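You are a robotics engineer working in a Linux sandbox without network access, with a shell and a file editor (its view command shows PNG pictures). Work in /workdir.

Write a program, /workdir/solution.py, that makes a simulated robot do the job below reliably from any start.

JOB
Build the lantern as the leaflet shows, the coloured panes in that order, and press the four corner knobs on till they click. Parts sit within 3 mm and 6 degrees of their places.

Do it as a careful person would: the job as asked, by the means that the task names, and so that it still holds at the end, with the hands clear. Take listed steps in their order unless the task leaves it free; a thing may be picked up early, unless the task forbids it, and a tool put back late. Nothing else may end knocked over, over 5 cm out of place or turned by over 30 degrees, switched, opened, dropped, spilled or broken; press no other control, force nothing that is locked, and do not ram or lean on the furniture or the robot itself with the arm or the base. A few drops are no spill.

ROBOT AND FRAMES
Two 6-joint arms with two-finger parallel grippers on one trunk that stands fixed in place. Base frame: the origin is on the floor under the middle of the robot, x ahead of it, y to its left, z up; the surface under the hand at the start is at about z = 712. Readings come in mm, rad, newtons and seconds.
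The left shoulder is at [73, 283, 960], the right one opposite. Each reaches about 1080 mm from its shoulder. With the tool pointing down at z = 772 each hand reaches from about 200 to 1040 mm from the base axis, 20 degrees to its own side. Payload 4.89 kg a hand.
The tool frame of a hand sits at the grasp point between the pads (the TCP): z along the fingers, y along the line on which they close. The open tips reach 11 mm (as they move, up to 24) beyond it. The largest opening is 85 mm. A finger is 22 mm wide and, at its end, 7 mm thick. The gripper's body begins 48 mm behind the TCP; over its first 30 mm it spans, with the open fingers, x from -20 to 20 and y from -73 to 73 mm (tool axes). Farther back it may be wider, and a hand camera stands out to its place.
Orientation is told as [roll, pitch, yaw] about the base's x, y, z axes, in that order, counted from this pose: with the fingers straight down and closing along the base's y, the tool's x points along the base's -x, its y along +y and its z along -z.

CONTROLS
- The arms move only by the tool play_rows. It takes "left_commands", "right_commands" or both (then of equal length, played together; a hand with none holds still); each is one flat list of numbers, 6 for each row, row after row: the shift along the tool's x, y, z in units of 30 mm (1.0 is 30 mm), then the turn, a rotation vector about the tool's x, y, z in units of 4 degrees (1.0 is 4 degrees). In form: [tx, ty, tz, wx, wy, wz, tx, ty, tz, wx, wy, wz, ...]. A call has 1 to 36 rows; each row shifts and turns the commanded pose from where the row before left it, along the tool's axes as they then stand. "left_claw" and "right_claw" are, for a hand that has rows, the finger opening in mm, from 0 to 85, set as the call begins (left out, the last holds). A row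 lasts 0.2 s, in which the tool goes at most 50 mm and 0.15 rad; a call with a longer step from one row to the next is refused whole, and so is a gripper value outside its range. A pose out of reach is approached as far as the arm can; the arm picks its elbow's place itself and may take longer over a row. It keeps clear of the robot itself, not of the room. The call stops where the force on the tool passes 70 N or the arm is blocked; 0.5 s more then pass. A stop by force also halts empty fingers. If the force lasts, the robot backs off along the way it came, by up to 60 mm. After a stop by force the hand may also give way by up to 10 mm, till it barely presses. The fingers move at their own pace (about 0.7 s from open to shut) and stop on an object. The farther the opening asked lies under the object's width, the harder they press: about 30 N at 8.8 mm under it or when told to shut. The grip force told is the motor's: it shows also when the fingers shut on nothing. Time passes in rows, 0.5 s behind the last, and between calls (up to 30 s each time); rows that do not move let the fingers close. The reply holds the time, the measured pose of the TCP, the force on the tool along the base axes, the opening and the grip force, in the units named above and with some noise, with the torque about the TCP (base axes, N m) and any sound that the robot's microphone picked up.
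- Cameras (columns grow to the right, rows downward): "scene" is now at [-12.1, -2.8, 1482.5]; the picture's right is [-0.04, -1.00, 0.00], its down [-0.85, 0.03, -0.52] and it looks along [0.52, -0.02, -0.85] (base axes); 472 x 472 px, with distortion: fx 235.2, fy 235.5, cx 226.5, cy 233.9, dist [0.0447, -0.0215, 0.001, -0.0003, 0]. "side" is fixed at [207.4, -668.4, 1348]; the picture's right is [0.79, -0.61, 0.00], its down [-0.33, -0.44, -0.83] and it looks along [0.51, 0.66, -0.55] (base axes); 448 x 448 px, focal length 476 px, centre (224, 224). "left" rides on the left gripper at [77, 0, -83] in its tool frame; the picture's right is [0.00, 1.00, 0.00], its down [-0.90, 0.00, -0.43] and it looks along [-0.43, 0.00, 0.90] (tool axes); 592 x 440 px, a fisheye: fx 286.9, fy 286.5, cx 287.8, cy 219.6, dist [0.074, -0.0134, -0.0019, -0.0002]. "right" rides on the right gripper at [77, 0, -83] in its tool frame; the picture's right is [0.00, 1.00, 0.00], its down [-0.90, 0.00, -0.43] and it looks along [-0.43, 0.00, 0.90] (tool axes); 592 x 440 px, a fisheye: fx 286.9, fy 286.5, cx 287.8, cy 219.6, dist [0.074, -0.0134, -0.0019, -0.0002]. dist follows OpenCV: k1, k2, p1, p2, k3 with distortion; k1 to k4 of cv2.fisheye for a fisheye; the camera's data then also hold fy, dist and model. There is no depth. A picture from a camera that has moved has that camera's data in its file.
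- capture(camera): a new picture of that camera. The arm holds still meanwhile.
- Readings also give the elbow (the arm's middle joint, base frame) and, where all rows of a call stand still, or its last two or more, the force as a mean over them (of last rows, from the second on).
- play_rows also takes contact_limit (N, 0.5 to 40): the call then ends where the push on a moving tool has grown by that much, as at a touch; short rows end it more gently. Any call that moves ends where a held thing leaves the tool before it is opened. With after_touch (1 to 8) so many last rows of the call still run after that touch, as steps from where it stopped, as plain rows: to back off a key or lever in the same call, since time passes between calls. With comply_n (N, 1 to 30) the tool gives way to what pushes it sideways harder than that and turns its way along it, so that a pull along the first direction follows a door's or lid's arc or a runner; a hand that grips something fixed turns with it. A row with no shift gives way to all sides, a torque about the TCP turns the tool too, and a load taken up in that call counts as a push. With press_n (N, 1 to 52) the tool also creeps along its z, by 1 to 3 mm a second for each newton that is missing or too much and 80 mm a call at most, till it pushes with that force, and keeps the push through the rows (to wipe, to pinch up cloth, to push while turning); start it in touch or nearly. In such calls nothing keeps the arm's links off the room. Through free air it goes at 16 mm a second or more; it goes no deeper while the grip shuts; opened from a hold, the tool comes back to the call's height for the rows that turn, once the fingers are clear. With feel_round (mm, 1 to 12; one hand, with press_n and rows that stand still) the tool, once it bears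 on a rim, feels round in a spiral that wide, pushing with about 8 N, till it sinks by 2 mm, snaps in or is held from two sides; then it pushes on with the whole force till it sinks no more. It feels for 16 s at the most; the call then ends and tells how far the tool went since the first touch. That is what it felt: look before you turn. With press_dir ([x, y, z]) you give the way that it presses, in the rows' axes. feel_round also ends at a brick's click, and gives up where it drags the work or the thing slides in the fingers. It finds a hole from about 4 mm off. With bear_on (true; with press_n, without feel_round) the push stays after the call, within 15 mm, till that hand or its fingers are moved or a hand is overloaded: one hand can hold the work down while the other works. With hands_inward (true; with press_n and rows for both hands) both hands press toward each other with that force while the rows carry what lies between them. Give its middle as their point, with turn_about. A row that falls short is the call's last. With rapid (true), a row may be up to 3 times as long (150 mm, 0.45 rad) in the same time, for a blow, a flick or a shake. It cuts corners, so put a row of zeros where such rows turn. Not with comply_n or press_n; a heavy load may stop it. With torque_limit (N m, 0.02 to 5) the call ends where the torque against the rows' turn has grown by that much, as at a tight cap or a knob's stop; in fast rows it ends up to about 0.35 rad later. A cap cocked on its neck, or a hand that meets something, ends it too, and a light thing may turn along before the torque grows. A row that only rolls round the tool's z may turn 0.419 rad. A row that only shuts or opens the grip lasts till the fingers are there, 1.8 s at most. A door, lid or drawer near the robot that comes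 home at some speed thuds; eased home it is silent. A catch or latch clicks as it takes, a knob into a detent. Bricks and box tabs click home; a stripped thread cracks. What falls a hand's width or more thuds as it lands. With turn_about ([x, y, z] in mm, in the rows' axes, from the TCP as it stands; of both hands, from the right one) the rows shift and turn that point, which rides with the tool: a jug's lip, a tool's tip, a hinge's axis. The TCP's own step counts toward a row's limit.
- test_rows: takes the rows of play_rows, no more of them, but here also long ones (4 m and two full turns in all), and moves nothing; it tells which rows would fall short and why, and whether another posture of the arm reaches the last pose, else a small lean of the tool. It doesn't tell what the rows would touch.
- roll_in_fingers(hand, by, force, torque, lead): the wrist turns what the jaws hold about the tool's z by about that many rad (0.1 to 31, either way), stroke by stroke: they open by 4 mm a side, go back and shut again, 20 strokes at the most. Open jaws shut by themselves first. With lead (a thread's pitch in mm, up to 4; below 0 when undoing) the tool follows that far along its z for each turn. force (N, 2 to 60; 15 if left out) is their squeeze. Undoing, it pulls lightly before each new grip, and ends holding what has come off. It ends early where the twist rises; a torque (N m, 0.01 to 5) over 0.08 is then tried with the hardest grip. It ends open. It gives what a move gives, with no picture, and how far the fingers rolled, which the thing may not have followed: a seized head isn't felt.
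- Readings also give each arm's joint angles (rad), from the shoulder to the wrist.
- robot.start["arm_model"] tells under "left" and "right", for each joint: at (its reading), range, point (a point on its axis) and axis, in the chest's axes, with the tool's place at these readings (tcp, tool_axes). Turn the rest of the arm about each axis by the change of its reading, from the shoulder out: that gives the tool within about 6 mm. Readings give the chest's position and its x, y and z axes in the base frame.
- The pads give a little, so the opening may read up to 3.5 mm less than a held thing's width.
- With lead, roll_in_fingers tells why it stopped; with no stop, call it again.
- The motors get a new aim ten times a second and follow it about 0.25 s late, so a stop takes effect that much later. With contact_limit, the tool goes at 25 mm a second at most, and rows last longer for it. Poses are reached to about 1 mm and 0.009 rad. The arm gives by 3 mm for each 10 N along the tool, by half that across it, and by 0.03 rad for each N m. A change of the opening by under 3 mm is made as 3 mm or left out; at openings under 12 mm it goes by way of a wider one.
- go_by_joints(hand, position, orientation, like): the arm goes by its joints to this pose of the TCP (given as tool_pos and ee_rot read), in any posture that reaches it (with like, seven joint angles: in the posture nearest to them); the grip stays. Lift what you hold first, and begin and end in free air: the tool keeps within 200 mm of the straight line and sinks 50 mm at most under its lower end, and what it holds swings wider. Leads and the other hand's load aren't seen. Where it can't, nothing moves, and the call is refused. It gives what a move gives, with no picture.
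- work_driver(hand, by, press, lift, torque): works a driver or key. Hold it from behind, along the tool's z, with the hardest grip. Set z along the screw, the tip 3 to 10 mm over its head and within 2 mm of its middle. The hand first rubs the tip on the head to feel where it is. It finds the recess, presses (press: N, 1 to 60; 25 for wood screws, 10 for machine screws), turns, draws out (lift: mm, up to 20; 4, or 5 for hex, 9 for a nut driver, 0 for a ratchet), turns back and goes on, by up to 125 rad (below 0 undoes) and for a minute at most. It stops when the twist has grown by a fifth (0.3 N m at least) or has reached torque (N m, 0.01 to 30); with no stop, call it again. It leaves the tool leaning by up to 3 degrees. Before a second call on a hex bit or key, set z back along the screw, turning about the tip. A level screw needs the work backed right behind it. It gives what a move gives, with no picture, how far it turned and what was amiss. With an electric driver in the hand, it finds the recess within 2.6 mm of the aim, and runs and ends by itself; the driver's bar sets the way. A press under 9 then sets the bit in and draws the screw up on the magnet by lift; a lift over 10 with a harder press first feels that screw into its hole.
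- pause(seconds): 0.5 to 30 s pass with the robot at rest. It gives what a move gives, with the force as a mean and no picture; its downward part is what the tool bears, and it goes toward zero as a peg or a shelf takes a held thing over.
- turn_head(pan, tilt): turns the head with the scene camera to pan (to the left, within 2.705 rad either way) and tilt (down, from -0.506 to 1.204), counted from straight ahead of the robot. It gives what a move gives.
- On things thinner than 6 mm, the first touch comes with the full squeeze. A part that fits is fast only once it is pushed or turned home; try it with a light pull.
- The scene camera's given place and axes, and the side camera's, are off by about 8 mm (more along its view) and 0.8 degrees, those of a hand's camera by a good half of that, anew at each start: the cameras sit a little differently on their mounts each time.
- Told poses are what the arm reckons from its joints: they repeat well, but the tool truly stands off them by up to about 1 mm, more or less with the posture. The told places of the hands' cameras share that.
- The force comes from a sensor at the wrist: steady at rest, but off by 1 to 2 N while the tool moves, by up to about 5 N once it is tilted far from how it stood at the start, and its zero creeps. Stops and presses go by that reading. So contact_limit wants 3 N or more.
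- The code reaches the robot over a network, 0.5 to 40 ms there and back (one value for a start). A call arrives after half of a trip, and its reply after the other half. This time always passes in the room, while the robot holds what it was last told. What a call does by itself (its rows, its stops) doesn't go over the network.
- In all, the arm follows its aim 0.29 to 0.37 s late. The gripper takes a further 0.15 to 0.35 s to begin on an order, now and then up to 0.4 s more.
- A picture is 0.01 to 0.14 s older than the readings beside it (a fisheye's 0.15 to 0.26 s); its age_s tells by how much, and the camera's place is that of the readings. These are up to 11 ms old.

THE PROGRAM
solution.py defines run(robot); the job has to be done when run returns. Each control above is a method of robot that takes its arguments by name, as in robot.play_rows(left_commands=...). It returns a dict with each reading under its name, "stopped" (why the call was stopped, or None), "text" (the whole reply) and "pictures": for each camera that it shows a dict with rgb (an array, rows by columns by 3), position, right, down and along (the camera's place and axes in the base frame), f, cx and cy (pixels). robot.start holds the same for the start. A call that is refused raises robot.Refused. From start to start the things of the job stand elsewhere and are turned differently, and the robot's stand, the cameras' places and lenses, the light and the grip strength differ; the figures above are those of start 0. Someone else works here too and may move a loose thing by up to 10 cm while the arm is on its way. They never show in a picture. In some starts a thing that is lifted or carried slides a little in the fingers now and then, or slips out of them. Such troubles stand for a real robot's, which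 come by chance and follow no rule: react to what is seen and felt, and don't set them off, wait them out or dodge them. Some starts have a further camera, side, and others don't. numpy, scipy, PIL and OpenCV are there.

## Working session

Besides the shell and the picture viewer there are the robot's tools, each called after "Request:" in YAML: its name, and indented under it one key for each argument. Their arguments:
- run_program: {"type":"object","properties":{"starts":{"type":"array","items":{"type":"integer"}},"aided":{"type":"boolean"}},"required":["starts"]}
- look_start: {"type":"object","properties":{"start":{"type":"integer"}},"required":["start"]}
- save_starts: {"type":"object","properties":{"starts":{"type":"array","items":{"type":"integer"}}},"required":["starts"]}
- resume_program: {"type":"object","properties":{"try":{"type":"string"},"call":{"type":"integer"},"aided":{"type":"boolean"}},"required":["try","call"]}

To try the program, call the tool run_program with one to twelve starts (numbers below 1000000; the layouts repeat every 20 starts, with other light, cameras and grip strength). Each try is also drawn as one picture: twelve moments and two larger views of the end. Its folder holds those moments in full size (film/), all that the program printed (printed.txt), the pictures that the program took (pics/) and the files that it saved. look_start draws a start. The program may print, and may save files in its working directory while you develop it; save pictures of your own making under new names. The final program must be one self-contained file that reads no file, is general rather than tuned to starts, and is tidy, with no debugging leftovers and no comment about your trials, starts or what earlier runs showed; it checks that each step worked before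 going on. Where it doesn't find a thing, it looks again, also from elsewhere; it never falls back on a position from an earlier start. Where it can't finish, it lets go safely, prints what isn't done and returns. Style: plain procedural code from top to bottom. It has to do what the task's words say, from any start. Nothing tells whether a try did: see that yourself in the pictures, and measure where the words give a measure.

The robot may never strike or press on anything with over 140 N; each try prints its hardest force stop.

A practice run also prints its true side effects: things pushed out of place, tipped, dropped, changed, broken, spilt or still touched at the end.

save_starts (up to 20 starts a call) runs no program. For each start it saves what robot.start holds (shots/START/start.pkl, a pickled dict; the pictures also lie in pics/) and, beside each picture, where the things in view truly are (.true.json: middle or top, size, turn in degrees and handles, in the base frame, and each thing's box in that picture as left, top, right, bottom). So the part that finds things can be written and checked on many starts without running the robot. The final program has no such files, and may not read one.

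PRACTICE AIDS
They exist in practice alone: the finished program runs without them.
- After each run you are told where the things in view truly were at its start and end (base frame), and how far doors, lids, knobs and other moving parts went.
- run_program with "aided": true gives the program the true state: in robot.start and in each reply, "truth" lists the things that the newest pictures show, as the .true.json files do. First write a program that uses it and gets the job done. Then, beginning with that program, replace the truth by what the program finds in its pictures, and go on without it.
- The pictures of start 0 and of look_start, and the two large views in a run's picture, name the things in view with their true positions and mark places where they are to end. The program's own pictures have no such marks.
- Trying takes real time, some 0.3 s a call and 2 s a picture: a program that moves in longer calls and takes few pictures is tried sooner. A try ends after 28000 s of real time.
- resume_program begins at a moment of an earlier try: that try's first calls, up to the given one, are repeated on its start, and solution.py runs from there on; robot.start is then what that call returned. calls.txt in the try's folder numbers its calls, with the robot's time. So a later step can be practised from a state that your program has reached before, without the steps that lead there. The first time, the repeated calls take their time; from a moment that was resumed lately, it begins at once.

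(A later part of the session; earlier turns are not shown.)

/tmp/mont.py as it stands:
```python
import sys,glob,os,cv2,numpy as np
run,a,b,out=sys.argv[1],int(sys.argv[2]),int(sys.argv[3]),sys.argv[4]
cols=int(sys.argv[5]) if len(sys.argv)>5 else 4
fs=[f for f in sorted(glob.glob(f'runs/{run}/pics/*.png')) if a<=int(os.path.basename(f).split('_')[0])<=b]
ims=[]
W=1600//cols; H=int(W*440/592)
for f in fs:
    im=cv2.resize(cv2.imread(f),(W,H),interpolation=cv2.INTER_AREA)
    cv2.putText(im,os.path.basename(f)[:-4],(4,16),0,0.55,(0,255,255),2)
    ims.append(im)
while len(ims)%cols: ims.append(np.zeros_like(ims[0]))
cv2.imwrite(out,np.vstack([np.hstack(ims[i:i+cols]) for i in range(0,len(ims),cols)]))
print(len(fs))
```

```bash
cd /workdir && wc -l src/*.py && cat src/70_handle.py
```

```text
   111 src/10_head.py
   232 src/20_shapes.py
   268 src/30_camera.py
   104 src/40_motion.py
   382 src/50_find.py
   240 src/55_plan.py
   170 src/60_survey.py
   645 src/70_handle.py
   114 src/80_steps.py
  2266 total
# ---------------------------------------------------------------- measuring

def measure_loose(views, part, reach, any_way_up=False):
    """Measures a part that is not yet built in; tells whether it is really there.

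    It is taken to have stayed about where it was, unless the pictures clearly show otherwise.
    A pane may tip over within its rack's play, which from above looks much like a shift.
    """
    starts = similar_poses(part) + (fallen_poses(part.kind, centre_of(part)[:3, 3]) if any_way_up else [])
    racked = part.kind == "pane" and part.holder is not None
    if racked:
        best_pose(views, part, [part.pose], [pose(roll=lean) for lean in spread_of(6, 0.25)], world.parts)
    stayed = refine(views, part) + 0.08, part.pose
    moved = home_in(views, part, starts, reach) - 0.12 * racked, part.pose
    score, part.pose = max(stayed, moved, key=lambda result: result[0])
    note(' loose', part.name, [stayed[0], moved[0]], P(part.pose), tilt_of(part.pose))
    return score > 0.38 or match(views, part, world.parts) > 0.6


def longest_slide(part, grasp):
    """How far a part can slide towards the tips from where it was gripped before it leaves the pads."""
    x, y, z = carry(grasp.first, part_points(part.kind)).T
    pinched = (np.abs(x) < 14) & (np.abs(y) > grasp.grip.width / 2 - 2)
    return min(22, fingertip(grasp.grip.width) - z[pinched].min(initial=fingertip(grasp.grip.width) - 4))


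def measure_held(view, part, grasp):
    """Measures how a part sits in the fingers now; tells whether it is still there.

    It is taken to have slid towards the tips at most, unless the picture clearly shows more.
    A pane that is held by its edges can sit askew in any way.
    """
    before, pivot, by_edges = part.pose, grasp.centre, grasp.grip.width == grasp.grip.opening
    give = np.array({"light": (0.7, 0.5, 0.7, 2, 2, 0.1), "knob": (0.3, 0.3, 0.6, 0.7, 0.7, 0.1),
                     "roof": (0.7, 0.5, 0.7, 1.5, 1.5, 3)}.get(part.kind, (0.5, 0.3, 0.6, 0.4, 0.4, 0.4)))
    twists = spread_of(12 if part.kind == "roof" else 0, 2)
    starts = turns_of(before, twists) + turns_of(grasp.first, twists)
    slid = (0,), (0,), 1, 0
    pitches = spread_of(39, 3) if part.kind == "roof" else spread_of(15, 1.5)
    swung = spread_of(4, 1), pitches, 3, 0.25 if part.kind == "knob" else 0.08
    results = []
    for across, swings, slack, handicap in (slid, swung):
        slides = shifts(across, (0,), np.arange(-3, longest_slide(part, grasp), slack / 2))
        moves = np.array([slide @ pose(pitch=swing) for slide in slides for swing in swings])
        best_pose([view], part, starts, pivot @ moves @ inverse(pivot))
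        for spans in ((20, 16, 12, 8, 6), (6, 4, 3, 2), (3, 2, 2)) if by_edges else ():
            fit([view], [loose([part], (3, 1, 3, 4, 4, 4), None, pivot)], spans=spans)
        distance = np.linalg.norm(step_between(before @ pivot, part.pose @ pivot)[:3])
        unmoved = distance < 1.8 and part.kind != "roof" and slack == 1 and not by_edges
        fit([view], [loose([part], slack * give, before if unmoved else None, pivot)], spans=(4, 3, 2, 2, 2))
        results.append((match([view], part) - handicap, part.pose))
    score, part.pose = max(results, key=lambda result: result[0])
    score *= min(1.0, tint_share([view], part) / 0.4)
    if score < 0.2:
        part.pose = before
    note(' held', part.name, round(score, 2), [r[0] for r in results], D(inverse(grasp.tool) @ pivot, part.pose @ pivot))
    return width_of(grasp.hand) > grasp.grip.shut + (0.7 if score < 0.4 else 0.3)


def measure_fixture(view, fixture):
    """Measures an empty holder, or the base and all that is built on it in one."""
    before = fixture.pose
    if fixture.built:
        parts, level = built_parts(), at_height(upright(before), BOARD_Z + BASE_HEIGHT - 0.5)
    else:
        parts, level = [fixture], None
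        if best_pose([view], fixture, [before], shifts(spread_of(4, 1), spread_of(4, 1)), world.parts) < 0.25:
            fixture.pose = before
            return
    fit([view], [loose(parts, (1.0, 1.0, 0.7, 0.15, 0.15, 0.4), level)], world.parts, spans=(4, 3, 2, 2))
    note(' lantern', D(before, parts[0].pose), P(parts[0].pose), [round(match([view], part, world.parts), 2) for part in parts])


# ---------------------------------------------------------------- taking a part

def nudge(hand, x=0.0, y=0.0, z=0.0, step=5.0, **options):
    return move(hand, shifted(world.aim[hand], x, y, z), step, **options)


def line_up(hand, goal, **options):
    """Moves to a pose and takes out what is left sideways, in the whole millimetres that the arm can do."""
    if not move(hand, goal, 5, **options):
        return False
    miss = np.round(goal[:2, 3] - tool_of(hand)[:2, 3])
    return not miss.any() or nudge(hand, *miss)


def hover_over(part, goals):
    """Brings a hand above a part, measures the part from there and returns a grasp that suits it, or None."""
    for _ in range(3):
        grasp, planned_for = plan(part, goals), part.pose
        if grasp is None:
            return None
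        note('take', part.name, grasp.hand, round(grasp.cost, 1), P(resting(part) @ grasp.tool @ TOOL_DOWN), '->', P(goals[grasp.goal] @ grasp.tool @ TOOL_DOWN))
        call_up(grasp.hand)
        if not travel(grasp.hand, raised(resting(part) @ grasp.tool, 65), grasp.grip.opening):
            return None
        grasp.views, fallen = [look(grasp.hand)], has_fallen(part)
        keep(part.name + '_h', grasp.views[0])
        there = measure_loose(grasp.views, part, 8, part.kind == "knob" and not part.studied)
        if not there or has_fallen(part) != fallen:
            return None
        change = step_between(planned_for, part.pose)
        if np.linalg.norm(change[:3]) < 8 and np.linalg.norm(change[3:]) < np.radians(8):
            return grasp
    return None


def straddle(hand, tool):
    """Gets the wide open fingers round a pane that is hardly narrower than they are apart.

    One finger goes down beside it first and pushes it along, while the other comes down over the far edge.
    """
    finger = pose(carry(tool, (0, 42.6, fingertip(85))), yaw_of(tool))

    def stance(aside, lean, up):
        return finger @ pose((0, aside, up), roll=-lean) @ inverse(finger) @ tool

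    move(hand, stance(3, 6, 6), 3)
    move(hand, stance(3, 6, -4), 0.8, contact_limit=4)
    floor = carry(tool_of(hand), (0, 42.6, fingertip(85)))[2] - finger[2, 3]
    note('  straddle', floor, force_on(hand))
    for aside, lean in ((-2, 6), (-3, 3), (-4, 1), (-5, 0)):
        move(hand, stance(aside, lean, floor + 0.7), 1, contact_limit=20)
        note('  straddle', D(tool, tool_of(hand)), force_on(hand))
    nudge(hand, z=-2, step=0.5, contact_limit=10)
    note('  straddle', D(tool, tool_of(hand)), force_on(hand))


def lift_out(part):
    """Lifts a part that was just gripped. A post that leans in a hole is righted first, or it would lift the base."""
    hand, tenon = part.hand, part.pose @ pose((0, 0, 3 - TENON))
    if part.kind == "post" and 4 < tilt_of(tool_of(hand) @ tenon) < 30:
        move(hand, upright(tool_of(hand) @ tenon) @ inverse(tenon), 1, contact_limit=12)
        note('  righted', P(tool_of(hand) @ part.pose), force_on(hand))
    nudge(hand, z=26, step=4)


def take(part, goals):
    """Picks a part up in a way that suits one of the goals; returns the grasp, or None if it was not taken."""
    grasp = hover_over(part, goals)
    if grasp is None:
        return None
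    hand, grip = grasp.hand, grasp.grip
    barely_fits = grip.width == grip.opening
    move(hand, raised(resting(part) @ grasp.tool, 62))
    if move(hand, raised(resting(part) @ grasp.tool, 14 if barely_fits else 12), 5, rest=1, contact_limit=8):
        views = grasp.views + [look(hand)]
        keep(part.name + '_g', views[1])
        if (evidence(views[1:], part) > 0.15 and measure_loose(views, part, 3)) or has_fallen(part):
            tool = resting(part) @ grasp.tool
            if barely_fits:
                straddle(hand, tool)
            else:
                line_up(hand, raised(tool, 6))
                if not move(hand, raised(world.aim[hand], tool[2, 3] - world.aim[hand][2, 3]), 2, contact_limit=6):
                    nudge(hand, z=1)
            x, _, z = carry(inverse(tool_of(hand)), tool[:3, 3])
            width = set_claw(hand, grip.shut, 4)
            note(' gripped', width, world.reply[hand + "_finger_force"], force_on(hand), x, z)
            if abs(width - grip.width + 0.5) < 2.5:
                grasp.origin, grasp.holder = resting(part), part.holder
                if part.holder and part.kind != "frame":
                    part.holder.pose = at_height(grasp.origin, part.holder.pose[2, 3])
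                grasp.first = pose((x, 0, z)) @ inverse(grasp.tool)
                part.hand, part.holder, part.pose, part.grasp = hand, None, grasp.first, grasp
                lift_out(part)
                return grasp
            set_claw(hand, grip.opening)
    move(hand, raised(world.aim[hand], 65), 20)
    return None


# ---------------------------------------------------------------- placing a part

# How far above its seat a part begins to enter, and how far off it may be there.
SEATS = {"post": (TENON, 0.5), "light": (4, 1.2), "pane": (POST_HEIGHT, 0.6), "frame": (16, 1.8), "knob": (7, 0.7),
         "roof": (PLUG, 1.0), "rack": (18, (5, 0.7))}


def offset_from(goal, part):
    """How far a held part is from a goal, along the axes of the base frame."""
    return (tool_of(part.hand) @ part.pose)[:3, 3] - goal[:3, 3]


def bring_over(part, grasp, fixture, seat, entry):
    """Carries a part to just above its seat, measuring both on the way; tells whether it is still held."""
    hand = grasp.hand
    travel(hand, shifted(fixture.pose @ seat @ grasp.tool, z=entry + 34))
    for height in (entry + 14, entry + 4):
        view = look(hand)
        there = measure_held(view, part, grasp)
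        keep(part.name + '_a', view)
        if not there:
            return False
        measure_fixture(view, fixture)
        move(hand, shifted(fixture.pose @ seat @ inverse(part.pose), z=height), 5, rest=1, contact_limit=6)
    return True


def feel_in(part, goal, entry, play, tries):
    """Lowers a held part until it has entered its seat, trying the likeliest places round the measured one.

    Where it sinks a little way below the rim, it is pushed more firmly.
    """
    hand, stops = part.hand, [entry]
    errors = np.array(block(spread_of(3.5, 0.14), spread_of(3.5, 0.14), (0,)))
    along, across = (errors @ tool_of(hand)[:3, :2]).T
    errors, steps = errors[:, :2], np.array(block(range(-5, 6), range(-5, 6), (0,)))[:, :2]
    belief = np.exp(-(along / 0.7) ** 2 - (across / 0.5) ** 2)
    belief += 0.04 * np.exp(-(along / 2.0) ** 2 - (across / 1.2) ** 2)

    def fits(place):
        return np.exp(-np.max(np.abs((errors - place) @ goal[:2, :2]) / np.add(play, 0.15), axis=1) ** 3)

    move(hand, shifted(goal @ inverse(part.pose), z=entry + 2.5), 5, contact_limit=6)
    for _ in range(tries):
        here = offset_from(goal, part)
        step = max(steps, key=lambda step: belief @ fits(here[:2] + step))
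        if step.any():
            nudge(hand, *step)
        nudge(hand, z=entry - 5 - here[2], step=0.8, contact_limit=5)
        if entry - 3.5 < offset_from(goal, part)[2] < max(entry, np.median(stops)) - 0.8:
            note('  half', offset_from(goal, part) - (0, 0, entry))
            nudge(hand, z=entry - 5 - offset_from(goal, part)[2], step=0.8, contact_limit=9)
        reached = offset_from(goal, part)
        note('  probe', step, reached - (0, 0, entry), force_on(hand), D(goal, tool_of(hand) @ part.pose)[3:])
        if reached[2] < entry - 3.2:
            return True
        belief *= 1 - 0.95 * fits(reached[:2])
        stops.append(reached[2])
        nudge(hand, z=max(3, np.median(stops) + 1.5 - reached[2]))
    return False


def slide_home(part, goal):
    """Lowers a part that has entered its seat until it bears; tells whether it is down, or will settle once let go.

    Where it binds on the last stretch, the hand gives way sideways. Higher up that would lever the posts apart.
    """
    hand = part.hand
    for limit in (8, 10, 14):
        if offset_from(goal, part)[2] > 6:
            nudge(hand, z=4 - offset_from(goal, part)[2], step=3, contact_limit=limit)
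        nudge(hand, z=-offset_from(goal, part)[2] - 12, step=1, contact_limit=limit - 4)
        note(' seated', offset_from(goal, part), force_on(hand))
        if offset_from(goal, part)[2] < {"pane": 7, "knob": 4.2}.get(part.kind, 2.2):
            return True
        if offset_from(goal, part)[2] > 20:
            return False
        push = force_on(hand)[:2]
        nudge(hand, *np.sign(push) * (np.abs(push) > 2.5), z=1)
    return part.kind == "pane"


def let_go(part, grasp, lost=False):
    """Opens the hand and draws it back. A part that was lost is expected on the ground below."""
    part.pose, part.hand = tool_of(grasp.hand) @ part.pose, None
    if lost:
        part.pose = shifted(part.pose, z=-gap_under(part.kind, part.pose))
    set_claw(grasp.hand, grasp.grip.opening)
    nudge(grasp.hand, z=50, step=15, rest=1)


def insert(part, grasp, fixture, seat):
    """Brings a held part into its seat on the base or in a holder and lets go; tells whether it got there.

    The hand keeps a part that will not go in.
    """
    entry, play = SEATS[part.kind if fixture.built else fixture.kind]
    for tries in (5, 16):
        if not bring_over(part, grasp, fixture, seat, entry):
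            note('LOST', part.name, width_of(grasp.hand))
            let_go(part, grasp, lost=True)
            return False
        goal = fixture.pose @ seat
        if feel_in(part, goal, entry, play, tries) and (slide_home(part, goal) or not fixture.built):
            let_go(part, grasp)
            return True
        nudge(grasp.hand, z=entry + 10 - offset_from(goal, part)[2], step=4)
    return False


def set_down(part, grasp, goal):
    """Lowers a held part onto a place until it touches, and lets go; of a post by degrees, or it would topple."""
    hand = grasp.hand
    travel(hand, shifted(goal @ grasp.tool, z=20))
    held = measure_held(look(hand), part, grasp)
    if held:
        move(hand, shifted(goal @ inverse(part.pose), z=12), 5, contact_limit=4)
        nudge(hand, z=-26, step=1.2, contact_limit=4)
        for slack in (-5, -2, 1.2) if part.kind == "post" else ():
            set_claw(hand, grasp.grip.width + slack)
    note('  down', offset_from(goal, part), force_on(grasp.hand), tilt_of(tool_of(hand) @ part.pose))
    let_go(part, grasp, lost=not held)


# ---------------------------------------------------------------- parts that have fallen or stand badly
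< truncated lines 309-320 >
...          chosen.append(spots[index])
    places = [rested(part.kind, spot, pose(yaw=heading) @ attitude)
              for spot in chosen[:6] for heading in range(0, 360, 30)]
    outlines = [carry(place, part_points(part.kind)) for place in places]
    return [shifted(place, z=7) for place, points in zip(places, outlines)
            if headroom(heights, points) > -1 and inside_board(points).min() > 5]


def tipped_to(part, angle):
    """A part's attitude after it is tipped the shortest way to an angle from upright."""
    heading = np.degrees(np.arctan2(part.pose[1, 2], part.pose[0, 2]))
    return pose(pitch=angle - tilt_of(part.pose)) @ pose(yaw=-heading) @ part.pose


def move_to(part, places):
    """Takes a part and sets it down at one of some places."""
    if grasp := take(part, places):
        set_down(part, grasp, places[grasp.goal])


def relay(part, places, goals):
    """Carries a part to one of some places from which it can go on to one of its goals; tells whether there is one."""
    ways = pickups(part)
    for place in places if ways else ():
        if plan(part, [place], ways):
            known, part.pose = part.pose, shifted(place, z=-7)
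            onward = plan(part, goals)
            part.pose = known
            if onward:
                note('relay', part.name, P(place))
                move_to(part, [place])
                return True
    return False


def small_parts():
    return [part for part in world.parts if part.kind in ("knob", "light", "roof") and not part.built]


def clear_away(part):
    """Moves a part to a clear place just as it lies; tells whether it can be taken there."""
    places = clear_places(part, part.pose)
    if not plan(part, places):
        return False
    note('room', part.name)
    move_to(part, places)
    look_again(part)
    return True


def make_room(part):
    """Moves a small loose part that lies close beside a part out of the way; tells whether there is one."""
    others = sorted(small_parts(), key=lambda other: apart(other.pose, centre_of(part)))
    return any(other is not part and apart(other.pose, centre_of(part)) < 80 and clear_away(other) for other in others)


def stages(way, spacing):
    return np.linspace(0 * way, way, int(np.linalg.norm(way) / spacing) + 2)[1:]


def pickups_at(part, place):
    known, part.pose = part.pose, place
    ways = pickups(part)
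    part.pose = known
    return ways


def ways_out(part, heights):
    """Level shifts along which nothing is in a part's way, those to roomy places where it can be taken first.

    It may slide along other things. What leans on the leaflet may have to go a long way along it.
    """
    points, leaflet = carry(part.pose, part_points(part.kind)), the("leaflet").pose
    crowding, bare = cv2.GaussianBlur(np.minimum(heights - TABLE_Z, 110), (0, 0), 15), cv2.erode(heights, np.ones((5, 5)))
    ways = [way for length in (15, 30, 55, 85) for way in np.array(circle(length, 0, count=16))]
    behind, aside, _ = carry(inverse(leaflet), points).T
    if np.any((behind > 115) & (np.abs(aside) < 209)):
        ways += [(place - aside.mean()) * leaflet[:3, 1] for place in (-265, -160, 160, 265)]

    def snags(shift):
        return under(bare, points + shift) > points[:, 2] + 2

    def drawback(way):
        freedom = min(12, len(pickups_at(part, shifted(part.pose, *way))))
        return under(crowding, points + way).mean() - freedom + world.random.normal(0, 2)

    ways = [way for way in ways if all(np.mean(snags(stage) & ~snags(0)) < 0.01 for stage in stages(way, 8))]
    return sorted(ways, key=drawback)


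def pushing_poses(points, way, heights):
    """Poses of a hand whose shut fingertips stand on the ground just behind a part's points, to push them some way."""
    ahead, pads = pose(points.mean(axis=0), np.degrees(np.arctan2(way[1], way[0]))), np.vstack(gripper_solids(0)[:2])
    along, aside, _ = carry(inverse(ahead), points).T
    for lane in np.ptp(aside) * np.array([0, 0.08, -0.08, 0.16, -0.16]):
        in_lane = np.abs(aside - lane) < 12
        rear = along[in_lane].min()
        top = points[in_lane & (along < rear + 12), 2].max()
        for turn, lean in itertools.product(QUARTERS, (0, 8, -8, 16, -16, 30, -30)):
            tips = pose(carry(ahead, (rear - 18, lane, 0)), yaw_of(ahead) + turn, lean)
            tool = tips @ TOOL_DOWN @ pose((0, 0, -fingertip(0)))
            tool = shifted(tool, z=1 - headroom(heights, carry(tool, pads)))
            if top - carry(tool, pads)[:, 2].min() > min(4, np.ptp(points[:, 2]) / 4):
                yield tool


def shove(part):
    """Pushes a part that no grasp reaches towards more room, with the shut fingertips; tells whether it can."""
    maps, all_maps, fist = height_maps(part), height_maps(), hand_points(0)
    points = carry(part.pose, part_points(part.kind))
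    for way in ways_out(part, maps[0]):
        stroke = way + 9 * unit(way)
        options = []
        for tool, hand in itertools.product(pushing_poses(points, way, maps[0]), HANDS):
            cost = effort(hand, tool, fist, all_maps, 50)
            if cost < np.inf:
                cost += max(effort(hand, shifted(tool, *stage), fist, maps, 50) for stage in stages(stroke, 12))
            if cost < np.inf:
                options.append((cost, hand, tool))
        if options:
            _, hand, tool = min(options, key=lambda option: option[0])
            note('shove', part.name, hand, way, P(tool @ TOOL_DOWN))
            call_up(hand)
            if travel(hand, shifted(tool, z=20), 0):
                nudge(hand, z=-24, step=1.5, contact_limit=4)
                move(hand, shifted(tool_of(hand), z=0.4))
                nudge(hand, *stroke, step=3, contact_limit=10)
                note('  shoved', D(tool, tool_of(hand)), force_on(hand))
                nudge(hand, *-5 * unit(way))
                nudge(hand, z=40, step=10)
                part.pose = shifted(part.pose, *way)
            return True
    return False


def will_be_hemmed_in(part):
    """Whether a hand could hardly get at a part any more beside the finished lantern."""
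    known, lantern = world.parts, new_part("frame", shifted(the("base").pose, z=POST_HEIGHT + KNOB[-1][1]))
    world.parts = [other for other in known if other.kind not in ("post", "pane", "frame")] + [lantern]
    hemmed_in = apart(part.pose, lantern.pose) < 170 and len(pickups(part)) < 6
    world.parts = known
    return hemmed_in


def put_back(part, grasp):
    """Stands a held pane in a free rack, and sets any other part, or a pane that no rack takes, on the board."""
    racks = [grasp.holder] if grasp.holder else free_holders("pane")
    if part.kind == "pane" and racks:
        insert(part, grasp, racks[0], np.eye(4))
    if part.hand:
        put_aside(part, grasp)


def put_aside(part, grasp):
    """Sets a held part down on the board just as it is held."""
    maps, points = height_maps(), hand_points(grasp.grip.opening)
    places = clear_places(part, tool_of(grasp.hand) @ part.pose) + [grasp.origin]
    set_down(part, grasp, min(places, key=lambda place: effort(grasp.hand, place @ grasp.tool, points, maps, 50)))


def right_up(part):
    """Stands a fallen part up, or else lays it where and how that can be done next; tells whether there is a way."""
    if part.kind == "pane":
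        seats = turns_of(np.eye(4), HALVES) + turns_of(pose((0, 0, PANE_HEIGHT), roll=180), HALVES)
        choices = list(itertools.product(free_holders("pane"), seats))
        goals = [rack.pose @ seat for rack, seat in choices]
        if plan(part, goals):
            grasp = take(part, goals)
            if grasp and not insert(part, grasp, *choices[grasp.goal]) and part.hand:
                put_aside(part, grasp)
            return True
    else:
        for angle in {"post": (0,), "roof": (0, 18, 35)}.get(part.kind, (0, 18)):
            goals = clear_places(part, tipped_to(part, angle))
            if plan(part, goals):
                move_to(part, goals)
                return True
    if relay(part, clear_places(part, tipped_to(part, TIPPED[part.kind][0][0])), goals):
        return True
    if relay(part, clear_places(part, part.pose), clear_places(part, tipped_to(part, 86))):
        return True
    note('NOWAY', part.name, P(part.pose))
    return make_room(part) or shove(part)


# ---------------------------------------------------------------- building a part in

def sits_right(hand, part, seat):
    """Whether a part that was let go is seen on its seat, from the hand's place or from two more.

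    If it is not, finds out where it is.
    """
    base, let_go_at, views = the("base"), part.pose, []
    middle = carry(base.pose @ seat, np.mean(LOOKS[part.kind].core, axis=0))
    for swing in (None, 60, -60):
        view = look(hand) if swing is None else look_at(hand, middle, bearing(hand, middle) + swing, 930, ahead=24)
        if view:
            views.append(view)
            if swing is not None:
                measure_fixture(view, base)
            part.pose, part.built = base.pose @ seat, True
            fit([view], [loose([part], (1, 1, 1, 1, 1, 2))], world.parts)
            score, miss = evidence([view], part), step_between(base.pose @ seat, part.pose)
            note(' check', part.name, round(score, 2), D(base.pose @ seat, part.pose))
            keep(part.name + '_c', view)
            part.pose, part.built = base.pose @ seat, score > 0.4 and np.linalg.norm(miss[:3]) < 2.5
            if part.built:
                return True
    part.pose = let_go_at
    if not measure_loose(views, part, 9):
        look_again(part)
    return False


def stands_true(view, post):
    """Whether a picture shows a built post upright in its hole."""
    seat = post.pose
    fit([view], [loose([post], (1, 1, 1, 1, 1, 2))], world.parts)
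    ends = (0, 0, 0), (0, 0, POST_HEIGHT)
    score, miss = evidence([view], post), np.linalg.norm(carry(post.pose, ends) - carry(seat, ends), axis=1).max()
    note('  stands', P(seat)[:2], score, miss)
    post.pose = seat
    return score > 0.5 and miss < 3.5


def find_strayed(views, post):
    """Looks for a post that is not seen upright in its hole, first leaning in it; one that has moved is loose."""
    seat = post.pose
    starts = [seat] + [seat @ pose((0, 0, lean / 2), heading, lean) @ pose(yaw=-heading)
                       for lean in (5, 10, 15, 20) for heading in range(0, 360, 20)]
    score = home_in(views, post, starts, 3)
    note('STRAYED', score, P(seat), P(post.pose))
    post.built = score > 0.3 and tilt_of(post.pose) < 5 and np.linalg.norm(step_between(seat, post.pose)[:3]) < 4
    if post.built:
        post.pose = seat
    elif score < 0.45:
        look_again(post)


def check_posts():
    """Makes sure, from up to three sides, that the posts still stand."""
    base, views = the("base"), []
    doubted = [part for part in built_parts() if part.kind == "post"]
    hand, middle = min(HANDS, key=lambda hand: apart(world.aim[hand], base.pose)), carry(base.pose, (0, 0, 60))
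    for swing in (0, 60, -60):
        if doubted and (view := look_at(hand, middle, bearing(hand, middle) + swing, 930, ahead=24)):
            views.append(view)
            keep('posts', view)
            measure_fixture(view, base)
            doubted = [post for post in doubted if not stands_true(view, post)]
    for post in doubted if views else ():
        find_strayed(views, post)


def has_clicked():
    return world.sounds.rfind("snap") > world.sounds.rfind("pop")


def press_knob(knob):
    """Presses a knob down with the shut fingertips, harder and harder; tells whether it clicked."""
    top = carry(knob.pose, (0, 0, KNOB[-1][1]))
    stances = [(hand, pose(top, bearing(hand, top), -lean) @ TOOL_DOWN @ pose((0, 0, -fingertip(0))))
               for lean in (0, 8, 16) for hand in sorted(HANDS, key=lambda hand: apart(world.aim[hand], knob.pose))]
    hand, tool = min(stances, key=lambda stance: max(MAX_STRETCH, stretch(stance[0], shifted(stance[1], z=25))))
    call_up(hand)
    for _ in range(2):
        if travel(hand, shifted(tool, z=25), 0):
            line_up(hand, shifted(tool, z=7), rest=2, contact_limit=8)
            nudge(hand, z=-12, step=1, contact_limit=4)
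            for force in (12, 20, 28, 36, 44, 52):
                nudge(hand, rest=5, press_n=force, press_dir=(-tool[2, :3]).tolist())
                note('  press', force, tool_of(hand)[:3, 3] - tool[:3, 3], force_on(hand))
                if has_clicked():
                    break
            nudge(hand, z=25, step=8)
        if has_clicked():
            return True
    return False


def feels_wrong(part, grasp):
    """Whether a knob that was taken to stand is too narrow or too wide in the fingers for that."""
    return part.kind == "knob" and world.setbacks < 6 and abs(width_of(grasp.hand) - grasp.grip.width + 0.4) > 0.8


def build_in(part, seats):
    """Takes an upright part to one of some seats; tells whether it sits there, or else finds out where it is."""
    goals, world.sounds = [the("base").pose @ seat for seat in seats], ""
    if not plan(part, goals):
        relayed = part.kind != "pane" and relay(part, clear_places(part, tipped_to(part, 0)), goals)
        if relayed or not make_room(part):
            if world.setbacks and not (relayed or part.holder):
                shove(part)
            look_again(part)
        return False
    grasp = take(part, goals)
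    if grasp and not feels_wrong(part, grasp) and insert(part, grasp, the("base"), seats[grasp.goal]):
        part.built = sits_right(grasp.hand, part, seats[grasp.goal]) and (part.kind != "knob" or press_knob(part))
        return part.built
    refused = part.hand is not None
    if refused:
        put_back(part, grasp)
    look_again(part)
    if refused and part.kind in ("pane", "frame"):
        check_posts()
    return False


def spare_parts(name):
    return [part for part in parts_named(name) if not part.built]


def install(name, choose):
    """Builds in one part of a name, unless a post turns out to need seeing to first.

    `choose` names a part and its seats, as poses in the frame of the base.
    """
    world.misses = []
    for part in filter(will_be_hemmed_in, small_parts() if spare_parts("frame") else ()):
        clear_away(part)
    for attempt in range(20):
        world.setbacks = max(0, attempt - 3)
        if not spare_parts(name):
            search(name)
        if not spare_parts(name):
            raise Unfinished(f"no {name} is to be seen")
        standing = [part for part in spare_parts(name) if not has_fallen(part)]
        fallen = next((part for part in filter(has_fallen, spare_parts(name)) if right_up(part) or not standing), None)
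        if fallen:
            look_again(fallen)
        elif build_in(*choose(standing)) or (name != "post" and "post" in left_over()):
            return
        note('AGAIN', name)
    raise Unfinished(f"a {name} would not go into its place")
```

```bash
cd /workdir && sed -n 1,12p runs/074_start143/calls.txt | cut -c1-260; echo ...; sed -n 40,90p runs/074_start143/calls.txt | cut -c1-230; ls runs/074_start143 runs/074_start143/pics | head -60
```

```text
1 2.5 s play_rows
2 2.5 s capture
3 4.3 s play_rows
4 4.3 s capture
5 6.2 s play_rows
6 6.2 s capture
7 8.2 s play_rows
8 8.2 s capture
9 13.6 s play_rows
10 15.2 s play_rows
11 15.2 s capture
12 18.9 s play_rows
...
40 100.9 s play_rows
41 104.6 s play_rows
42 104.6 s capture
43 106.0 s play_rows
44 107.2 s play_rows
45 109.4 s play_rows
46 111.4 s play_rows
47 112.7 s play_rows
48 114.5 s play_rows
49 115.5 s play_rows
50 115.5 s capture
51 117.6 s play_rows
52 117.6 s capture
53 119.1 s play_rows
54 120.0 s play_rows
55 122.6 s play_rows
56 124.0 s play_rows
57 126.6 s play_rows
58 128.6 s play_rows
59 130.3 s play_rows
60 130.3 s capture
61 134.6 s play_rows
62 136.6 s play_rows
63 136.6 s capture
64 137.7 s play_rows
65 140.5 s play_rows
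66 140.5 s capture
67 141.8 s play_rows
68 142.6 s play_rows
69 143.8 s play_rows
70 146.1 s play_rows
71 148.1 s play_rows
72 149.8 s play_rows
73 151.5 s play_rows
74 151.5 s capture
75 153.8 s play_rows
76 155.4 s play_rows
77 158.9 s play_rows
78 159.9 s play_rows
79 159.9 s capture
80 162.8 s play_rows
81 162.8 s capture
82 165.7 s play_rows
83 165.7 s capture
84 182.5 s play_rows
85 184.9 s play_rows
86 186.7 s play_rows
87 190.6 s play_rows
88 191.4 s play_rows
89 194.6 s play_rows
90 195.4 s play_rows
runs/074_start143:
calls.txt
film
film.png
pics
printed.txt
solution.py

runs/074_start143/pics:
000_left.json
000_left.png
000_right.json
000_right.png
000_scene.json
000_scene.png
000_side.json
000_side.png
002_left.json
002_left.png
004_right.json
004_right.png
007_left.json
007_left.png
009_right.json
009_right.png
013_right.json
013_right.png
016_right.json
016_right.png
018_right.json
018_right.png
021_right.json
021_right.png
023_right.json
023_right.png
027_left.json
027_left.png
030_left.json
030_left.png
032_left.json
032_left.png
035_left.json
035_left.png
037_left.json
037_left.png
040_left.json
040_left.png
042_left.json
042_left.png
045_left.json
045_left.png
050_right.json
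050_right.png
053_right.json
053_right.png
063_right.json
063_right.png
065_right.json
065_right.png
075_right.json
```

```bash
cd /workdir && cat src/55_plan.py && sed -n 305,324p src/70_handle.py && cat /tmp/w4.py
```

```text
# ---------------------------------------------------------------- choosing hand, grasp and way

# centres: points to put between the pads; depths: how far the tips may reach below them; aside: how far from the pads'
# middle they may lie; the part's width, and the jaws' opening round it and on it; turns about the part's z, pitches
# about the closing line and swings about the vertical that it may be taken at.
Grip = namedtuple("Grip", "centres depths aside width opening shut turns pitches swings", defaults=[(0,)])
HALVES, QUARTERS, ALL_ROUND = (0, 180), range(0, 360, 90), range(0, 360, 15)
SLANTS, LEANS = range(-50, 51, 5), (0, 12, -12, 24, -24, 36, -36)
PANE_RIM = [point for point in block((0, -30, 30), (0,), (78, 12, 45)) if point != (0, 0, 45)]
PANE_RIM += block((-37, 37), (0,), (83, 7))
GRIPS = {
    "post": [Grip([(0, 0, 76)], (20,), 0, 18.0, 38, 0, QUARTERS, (0, 10, -10, 20, -20)),
             Grip(block((0, 7, -7, 10, -10), (0,), (82,)), (16,), 0, 18.0, 30, 0, QUARTERS, LEANS)],
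    "pane": [Grip([(0, 0, 72)], (18,), 0, 3.0, 24, 0, HALVES, (0, 10, -10))],
    "frame": [Grip([(0, 44, 4.5)], (10, 3.5), 0, 32.0, 54, 0, QUARTERS, (0,)),
              Grip(block((13, -13), (44,), (4.5,)), (7, 3.5), 0, 32.0, 48, 0, QUARTERS, LEANS)],
    "light": [Grip([(0, 0, 12)], (6,), 6, 38.0, 54, 36, ALL_ROUND, (0, 12, -12, 24, -24))],
    "knob": [Grip([(0, 0, 10.5)], (8.5, 6), 6, 19.0, 32, 0, ALL_ROUND, (0, 12, -12, 24, -24, 34, -34)),
             Grip(block((0, 6.5, -6.5), (0,), (10.5,)), (8.5, 5), 0, 19.0, 27, 0, ALL_ROUND, (0, 8, -8, 16, -16))],
    "roof": [Grip([(0, 0, 43)], (18.5,), 0, 20.0, 44, 0, ALL_ROUND, (0,))],
}
FALLEN_GRIPS = {
    "post": [Grip(block((0,), (0,), (76, 60, 44, 28, 12)), (8, 6.5), 6, 18.0, 30, 0, QUARTERS, SLANTS),
             Grip(block((0,), (0,), (90, 2)), (7, 4), 0, 18.0, 25, 0, QUARTERS, SLANTS)],
    "pane": [Grip(PANE_RIM, (18, 8), 0, 3.0, 20, 0, HALVES, SLANTS),
             Grip(block((0,), (0,), (68, 22, 56, 34)), (8, 4, 0), 8, 85.0, 85, 76, (90, 270), SLANTS)],
    "light": [Grip([(0, 0, 10)], (12, 6), 3, 38.0, 50, 36, HALVES, SLANTS)],
    "knob": [Grip([(0, 0, 10.5)], (8, 6.5), 6, 19.0, 30, 0, HALVES, SLANTS),
             Grip([(0, 0, 10)], (8, 6.5), 6, 20.0, 29, 0, HALVES, (0, 20, -20), (90, 25, -25, 50, -50, 70, -70)),
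             Grip([(0, 0, 10)], (8, 5), 6, 20.0, 27, 0, HALVES, LEANS, range(-90, 90, 15))],
    "roof": [Grip([(0, 0, 42)], (8, 6.5), 6, 20.0, 40, 0, range(0, 360, 45), SLANTS),
             Grip(block((0, 16, -16), (0,), (1,)), (14, 6), 0, 66.0, 78, 0, QUARTERS, SLANTS)],
}
WRIST_BULK = np.array(circle(55, -30, count=10) + circle(25, -58, count=5))
MAP_CORNER, MAP_CELLS = np.array([200.0, -850.0]), (500, 850)
TRAVEL_FLOOR = TABLE_Z + 75     # nothing travels level lower than this
LEAFLET_TOP, WALL_TOP = 990.0, 9000.0


@lru_cache(maxsize=None)
def hand_points(*widths):
    """Points all over the hand at some openings, in the tool frame."""
    housing = [turned_solid([(41, -88), (41, -230)]), block((20, 99), (-17, 17), (-78, -122)),
               block((-58, -20), (-19, 19), (-78, -122)), block((-20, 20), (-40, 40), (-47, -60))]
    pieces = housing + [piece for width in widths for piece in gripper_solids(width)]
    return np.array([point for piece in pieces for point in surface_points(piece)])


def height_maps(without=None):
    """The heights of all that stands on the table, widened by a small and by a comfortable margin."""
    things = [carry(world.board, square(1, 0) * np.r_[BOARD, 0])]
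    things += [carry(part.pose, piece.corners) for part in world.parts for piece in SHAPES[part.kind].solids
               if part is not without and not part.hand and part.kind != "leaflet"]
    heights = np.full(MAP_CELLS, TABLE_Z, np.float32)
    for corners in sorted(things, key=lambda corners: corners[:, 2].max()):
        hull = cv2.convexHull(np.round((corners[:, :2] - MAP_CORNER)[:, ::-1] / CELL * 16).astype(np.int32))
        cv2.fillConvexPoly(heights, hull, float(corners[:, 2].max()), shift=4)
    cells = np.dstack([*np.indices(MAP_CELLS) * CELL + MAP_CORNER[:, None, None], np.zeros(MAP_CELLS)])
    behind, aside, _ = carry(inverse(the("leaflet").pose), cells).transpose(2, 0, 1)
    leaflet = np.where(np.abs(aside) < 213, np.minimum(TABLE_Z + 1.75 * (behind - 104), LEAFLET_TOP), 0)
    wall = np.where(behind > 270, WALL_TOP, 0)
    heights = np.maximum.reduce([heights, leaflet, wall]).astype(np.float32)
    return [cv2.dilate(heights, cv2.getStructuringElement(cv2.MORPH_ELLIPSE, (size, size))) for size in (3, 9)]


def under(heights, points):
    cells = np.clip(np.round((points[:, :2] - MAP_CORNER) / CELL).astype(int), 0, np.array(MAP_CELLS) - 1)
    return heights[cells[:, 0], cells[:, 1]]


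def headroom(heights, points):
    return float(np.min(points[:, 2] - under(heights, points)))


def clearance(hand, tool, points, heights):
    """How far a hand and its wrist are above all that is under them."""
    joints, room = wrist_joints(hand, tool), headroom(heights, carry(tool, points))
    return room if joints is None else min(room, headroom(heights, (joints[:, None] + WRIST_BULK).reshape(-1, 3)) - 10)


def raised(tool, distance):
    """A pose drawn back upwards, square to the line on which the fingers close."""
    return shifted(tool, *distance * unit((0, 0, 1) - tool[2, 1] * tool[:3, 1]))


def effort(hand, tool, points, maps, rise, most=np.inf):
    """How awkward a pose is for a hand that comes from above; infinite if it cannot be taken or exceeds a bound."""
    tilt = np.degrees(np.arccos(max(-1, min(1, -tool[2, 2]))))
    cost = 0.2 * tilt + 0.01 * max(0, tilt - 35) ** 2 + 10 * abs(tool[2, 1])
    if cost > most or tilt > 66 or abs(yaw_of(tool)) > 150:
        return np.inf
    reach = stretch(hand, tool)
    cost += 0.15 * max(0, reach - 750) + 0.015 * abs(yaw_of(tool) - bearing(hand, tool[:3, 3]))
    if cost > most or reach > MAX_STRETCH or stretch(hand, shifted(tool, z=rise)) > MAX_STRETCH + 8:
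        return np.inf
    if keeps_falling_short(hand, tool):
        return np.inf
    approach = (0, 30, 65) if abs(tool[2, 1]) > 0.15 else (0,)
    if any(clearance(hand, raised(tool, up), points, maps[0]) < 0.3 for up in approach):
        return np.inf
    return cost + 4 * (clearance(hand, tool, points, maps[1]) < 0.3)


def grips_of(part):
    return (FALLEN_GRIPS if has_fallen(part) else GRIPS)[part.kind]


def comes_down_freely(part, grip, tool):
    """Whether the open fingers pass by a leaning frame's bars on their way down to a grasp."""
    if part.kind != "frame":
        return True
    points = carry(part.pose @ tool, hand_points(grip.opening))
    return not hidden(points, raised(part.pose @ tool, 1e4)[:3, 3], SHAPES[part.kind].solids, part.pose, 1.5).any()


def grasps_of(part, grip):
    """Each way to take a part with a grip: its drawback, and the poses of pad centre and tool in the part's frame."""
    for turn, (rank, point), swing, pitch, depth in itertools.product(
            grip.turns, enumerate(grip.centres), grip.swings, grip.pitches, grip.depths):
        up = (part.pose @ pose(yaw=turn))[2]
        tipped = np.degrees(np.arctan2(up[0], up[2])) if has_fallen(part) else 0
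        centre = pose(yaw=turn) @ pose(point, pitch=tipped) @ pose(yaw=swing, pitch=pitch) @ TOOL_DOWN
        aside = np.clip(pitch / 5, -grip.aside, grip.aside)
        beyond = min(depth, (depth - (11 - abs(aside)) * np.sin(np.radians(abs(pitch)))) / np.cos(np.radians(pitch)))
        tool = centre @ pose((aside, 0, beyond - fingertip(grip.width)))
        x, _, z = carry(inverse(tool), part_points(part.kind)).T
        clear_of_palm = np.all(z > np.where(np.abs(x) < 26, -44, -70))
        level_enough = abs(up[1]) < (0.85 if grip.width < grip.opening else 0.3)
        if clear_of_palm and level_enough and comes_down_freely(part, grip, tool):
            yield grip.depths[0] - depth + rank, centre, tool


def resting(part):
    """A part's pose between the fingers, which right it where it only leans a little."""
    return upright(part.pose) if tilt_of(part.pose) < 4.5 else part.pose


def is_screened(part, hand, tool):
    """Whether the lantern hides a part from a hand's camera just above a grasp."""
    camera, middle = carry(raised(tool, 12), world.mount[hand][:3, 3]), centre_of(part)[None, :3, 3]
    return any(hidden(middle, camera, SHAPES[other.kind].solids, other.pose, 4).any()
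               for other in built_parts() if other.kind in ("pane", "frame"))


def pickups(part):
    """The ways in which a hand can take a part where it lies: the easiest first, but ever more mixed after setbacks."""
    maps, place, ways, whims = height_maps(part), resting(part), [], np.random.default_rng(world.setbacks)
    for rank, grip in enumerate(grips_of(part)):
        points = hand_points(grip.width, grip.opening)
        for (drawback, centre, tool), hand in itertools.product(grasps_of(part, grip), HANDS):
            whim = whims.uniform(0, 2 * world.setbacks)
            cost = 12 * rank + drawback + effort(hand, place @ tool, points, maps, 130) + whim
            if cost < np.inf:
                cost += 15 * is_screened(part, hand, place @ tool)
                ways.append(SimpleNamespace(cost=cost, hand=hand, grip=grip, centre=centre, tool=tool))
    return sorted(ways, key=lambda way: way.cost)


def plan(part, goals, ways=None):
    """The easiest hand, grasp and goal for bringing a part to one of some goals, or None."""
    maps, best, least = height_maps(part), None, np.inf
    rise = 50 if has_fallen(part) or part.kind in ("knob", "roof") else 135
    for way in pickups(part) if ways is None else ways:
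        points = hand_points(way.grip.width, way.grip.opening)
        for index, goal in enumerate(goals if way.cost < least else ()):
            total = way.cost + effort(way.hand, goal @ way.tool, points, maps, rise, least - way.cost)
            if total < least:
                best, least = SimpleNamespace(**vars(way), goal=index), total
    return best


def held_by(hand):
    return next((part for part in world.parts if part.hand == hand), None)


def safe_level(hand, route, points, heights):
    """The lowest height at which a hand gets along a route of poses above all that is in the way."""
    route = [at_height(tool, TRAVEL_FLOOR) for tool in route]
    poses = [tool for start, end in zip(route, route[1:]) for tool in path(start, end, 8)]
    return TRAVEL_FLOOR - min(clearance(hand, tool, points, heights) for tool in poses)


def travel(hand, goal, claw=None):
    """Goes straight up as far as need be, across above everything in the way, and straight down to a pose.

    A hand that would swing into the wall behind the table does its turning further away from it.
    """
    start, load = world.aim[hand], held_by(hand)
    points = hand_points(round(width_of(hand)), round(width_of(hand) if claw is None else claw))
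    if load:
        points = np.vstack([points, carry(load.pose, part_points(load.kind))])
    heights = np.maximum(height_maps()[1] + 12, TRAVEL_FLOOR)
    detour, level = [], safe_level(hand, [start, goal], points, heights)
    if level > WALL_TOP / 2:
        detour = [shifted(end, x=min(0, the("leaflet").pose[0, 3] - 40 - end[0, 3])) for end in (start, goal)]
        level = safe_level(hand, [start, *detour, goal], points, np.minimum(heights, LEAFLET_TOP + 12))
        note('DETOUR', hand, level)
    if level > start[2, 3] + 1 and not go(hand, at_height(start, level), 25):
        return False
    if not all(go(hand, at_height(tool, level)) for tool in detour):
        return False
    if level < goal[2, 3] + 1:
        return go(hand, goal, claw=claw, rest=1)
    return go(hand, at_height(goal, level), claw=claw) and go(hand, goal, 25, rest=1)


def park(hand):
    """Takes a hand out to its side; tells whether it is there."""
    place = pose((450, 500 if hand == "left" else -500, 1000)) @ TOOL_DOWN
    return any(apart(world.aim[hand], place) < 10 or travel(hand, place) for _ in range(2))


def call_up(hand):
    """Makes room for a hand."""
    if not park("right" if hand == "left" else "left"):
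        raise Unfinished("one arm cannot get out of the other's way")


def viewpoint(hand, target, yaw, height, lean=0.0, towards=0.0, ahead=20.0):
    """A tool pose at a height from which the camera sees a target, `ahead` degrees off the fingers' line."""
    tool = pose(yaw=towards, pitch=-lean) @ pose(yaw=yaw - towards) @ TOOL_DOWN
    camera = carry(tool, world.mount[hand][:3, 3])
    ray = tool[:3, :3] @ (-np.sin(np.radians(ahead)), 0, np.cos(np.radians(ahead)))
    tool[:3, 3] = target - camera + ray * (height + camera[2] - target[2]) / ray[2]
    return tool


def look_at(hand, target, yaw, height, lean=0.0, towards=None, ahead=20.0, claw=85):
    """A picture of a target, from higher up and with another lean if room and reach need that; None if it cannot."""
    towards = bearing(hand, target) if towards is None else towards
    heights = height_maps()[1]
    for lift, more in itertools.product((0, 30, 60), (0, 8, 16, 24, 32, -8, -16, -24)):
        tool = viewpoint(hand, target, yaw, height + lift, lean + more, towards, ahead)
        in_reach = stretch(hand, tool) < MAX_STRETCH and abs(yaw) < 150
        if in_reach and clearance(hand, tool, hand_points(claw), heights) > 10:
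            call_up(hand)
            return look(hand) if travel(hand, tool, claw) else None
    return None


    rooms = np.array([7 * sum(itertools.takewhile(bool, (headroom(heights, spot + ring) > 0 for ring in rings)))
                      for spot in spots])
    chosen = []
    for index in np.argsort(0.12 * np.hypot(spots[:, 0] - 540, spots[:, 1]) - rooms, kind="stable"):
        if rooms[index] > 20 and all(np.linalg.norm(spots[index] - other) > 60 for other in chosen):
            chosen.append(spots[index])
    places = [rested(part.kind, spot, pose(yaw=heading) @ attitude)
              for spot in chosen[:6] for heading in range(0, 360, 30)]
    outlines = [carry(place, part_points(part.kind)) for place in places]
    return [shifted(place, z=7) for place, points in zip(places, outlines)
            if headroom(heights, points) > -1 and inside_board(points).min() > 5]


def tipped_to(part, angle):
    """A part's attitude after it is tipped the shortest way to an angle from upright."""
    heading = np.degrees(np.arctan2(part.pose[1, 2], part.pose[0, 2]))
    return pose(pitch=angle - tilt_of(part.pose)) @ pose(yaw=-heading) @ part.pose


def move_to(part, places):
import sys
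src=sys.argv[1]; seed=int(sys.argv[2])
exec(open('/workdir/dev/off.py').read().replace("/workdir/src/",f"/workdir/{src}/"))
st,found=pickle.load(open('/tmp/w143.pkl','rb')); vars(world).update(st)
world.parts=[p for p in world.parts if p.kind!='post']; base=the('base'); parts0=list(world.parts)
call_up=lambda h:None; travel=lambda *a,**k:True; nudge=move=lambda *a,**k:True; tool_of=lambda h:np.eye(4); force_on=lambda h:0
rng=np.random.default_rng(seed); res=[]
cases=[(1,f) for f in found[:6]] if seed==0 else []
while len(cases)<6:
    nb=rng.integers(0,4); c=base.pose[:3,3]+(rng.uniform(70,100),rng.uniform(-90,90),0); c[2]=BOARD_Z+9
    f=pose(c,rng.choice([0,180])+rng.normal(0,14),0,90)@pose((0,0,-48),rng.choice(4)*90)
    p=new_part('post',f); h=cv2.erode(height_maps()[0],np.ones((3,3))); pts=carry(f,part_points('post'))
    if headroom(h,pts)>-0.6: cases.append((nb,f))
for nb,f in cases:
    world.parts=list(parts0)
    for x,y in [(1,1),(1,-1),(-1,1)][:nb]:
        q=new_part('post',base.pose@pose((x*CORNER,y*CORNER,0))); q.built=True; world.parts.append(q)
    p=new_part('post',f.copy()); world.parts.append(p); trail=[]; t=time.time()
    for i in range(5):
        n=len(pickups(p))
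        if n: break
        a=p.pose[:3,3].copy()
        if not shove(p): trail.append('none'); break
        trail.append((p.pose[:3,3]-a)[:2].round().tolist())
    print(src,nb,(centre_of(new_part('post',f))[:2,3]-base.pose[:2,3]).round(),round(wrap(np.degrees(np.arctan2(f[0,2],f[1,2])),180)),'OK' if n else 'STUCK',n,trail,round(time.time()-t),flush=True)
```

```bash
cd /workdir && ls runs/074_start143/pics/*.png | sed 's/.*\///' | tr '\n' ' ' | cut -c1-900; cat dev/mont.py
```

```text
000_left.png 000_right.png 000_scene.png 000_side.png 002_left.png 004_right.png 007_left.png 009_right.png 013_right.png 016_right.png 018_right.png 021_right.png 023_right.png 027_left.png 030_left.png 032_left.png 035_left.png 037_left.png 040_left.png 042_left.png 045_left.png 050_right.png 053_right.png 063_right.png 065_right.png 075_right.png 079_right.png 082_right.png 092_right.png 098_right.png 100_right.png 102_right.png 115_right.png 117_right.png 120_right.png 133_right.png 135_right.png 137_right.png 150_right.png 152_right.png 154_right.png 165_right.png 168_right.png 170_right.png 181_right.png 184_right.png 186_right.png 198_right.png 200_right.png 203_right.png 215_right.png 217_right.png 220_right.png 231_right.png 233_right.png 235_right.png 246_right.png 248_right.png 250_right.png 255_left.png 258_right.png 260_left.png 263_right.png 266_right.png 268_right.png 270_
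import pickle,numpy as np,cv2,sys
# usage: mont.py out run scale cols name[:x0,y0,x1,y1] ...   (hand pictures are turned upright)
out,run,sc,cols=sys.argv[1],sys.argv[2],float(sys.argv[3]),int(sys.argv[4])
ims=[]
for a in sys.argv[5:]:
    n,_,box=a.partition(':')
    if n.endswith('.png'): im=cv2.imread(f'{run}/{n}')
    else: im=pickle.load(open(f'{run}/{n}.pkl','rb'))['rgb'][:,:,::-1]
    if im.shape[1]==592: im=im[::-1,::-1]
    if box:
        x0,y0,x1,y1=map(int,box.split(',')); im=im[y0:y1,x0:x1]
    im=cv2.resize(im,None,fx=sc,fy=sc,interpolation=cv2.INTER_CUBIC)
    cv2.putText(im,n,(5,20),0,.6,(0,255,255),1)
    ims.append(im)
H=max(i.shape[0] for i in ims);W=max(i.shape[1] for i in ims)
ims=[np.pad(i,((0,H-i.shape[0]),(0,W-i.shape[1]),(0,0))) for i in ims]
while len(ims)%cols: ims.append(ims[0]*0)
cv2.imwrite(out,np.vstack([np.hstack(ims[i:i+cols]) for i in range(0,len(ims),cols)]))
```

```bash
cd /workdir && python3 dev/mont.py /tmp/m143.png runs/074_start143/pics 0.8 3 053_right.png 063_right.png 065_right.png 075_right.png 079_right.png 082_right.png
```

```text
(no output)
```

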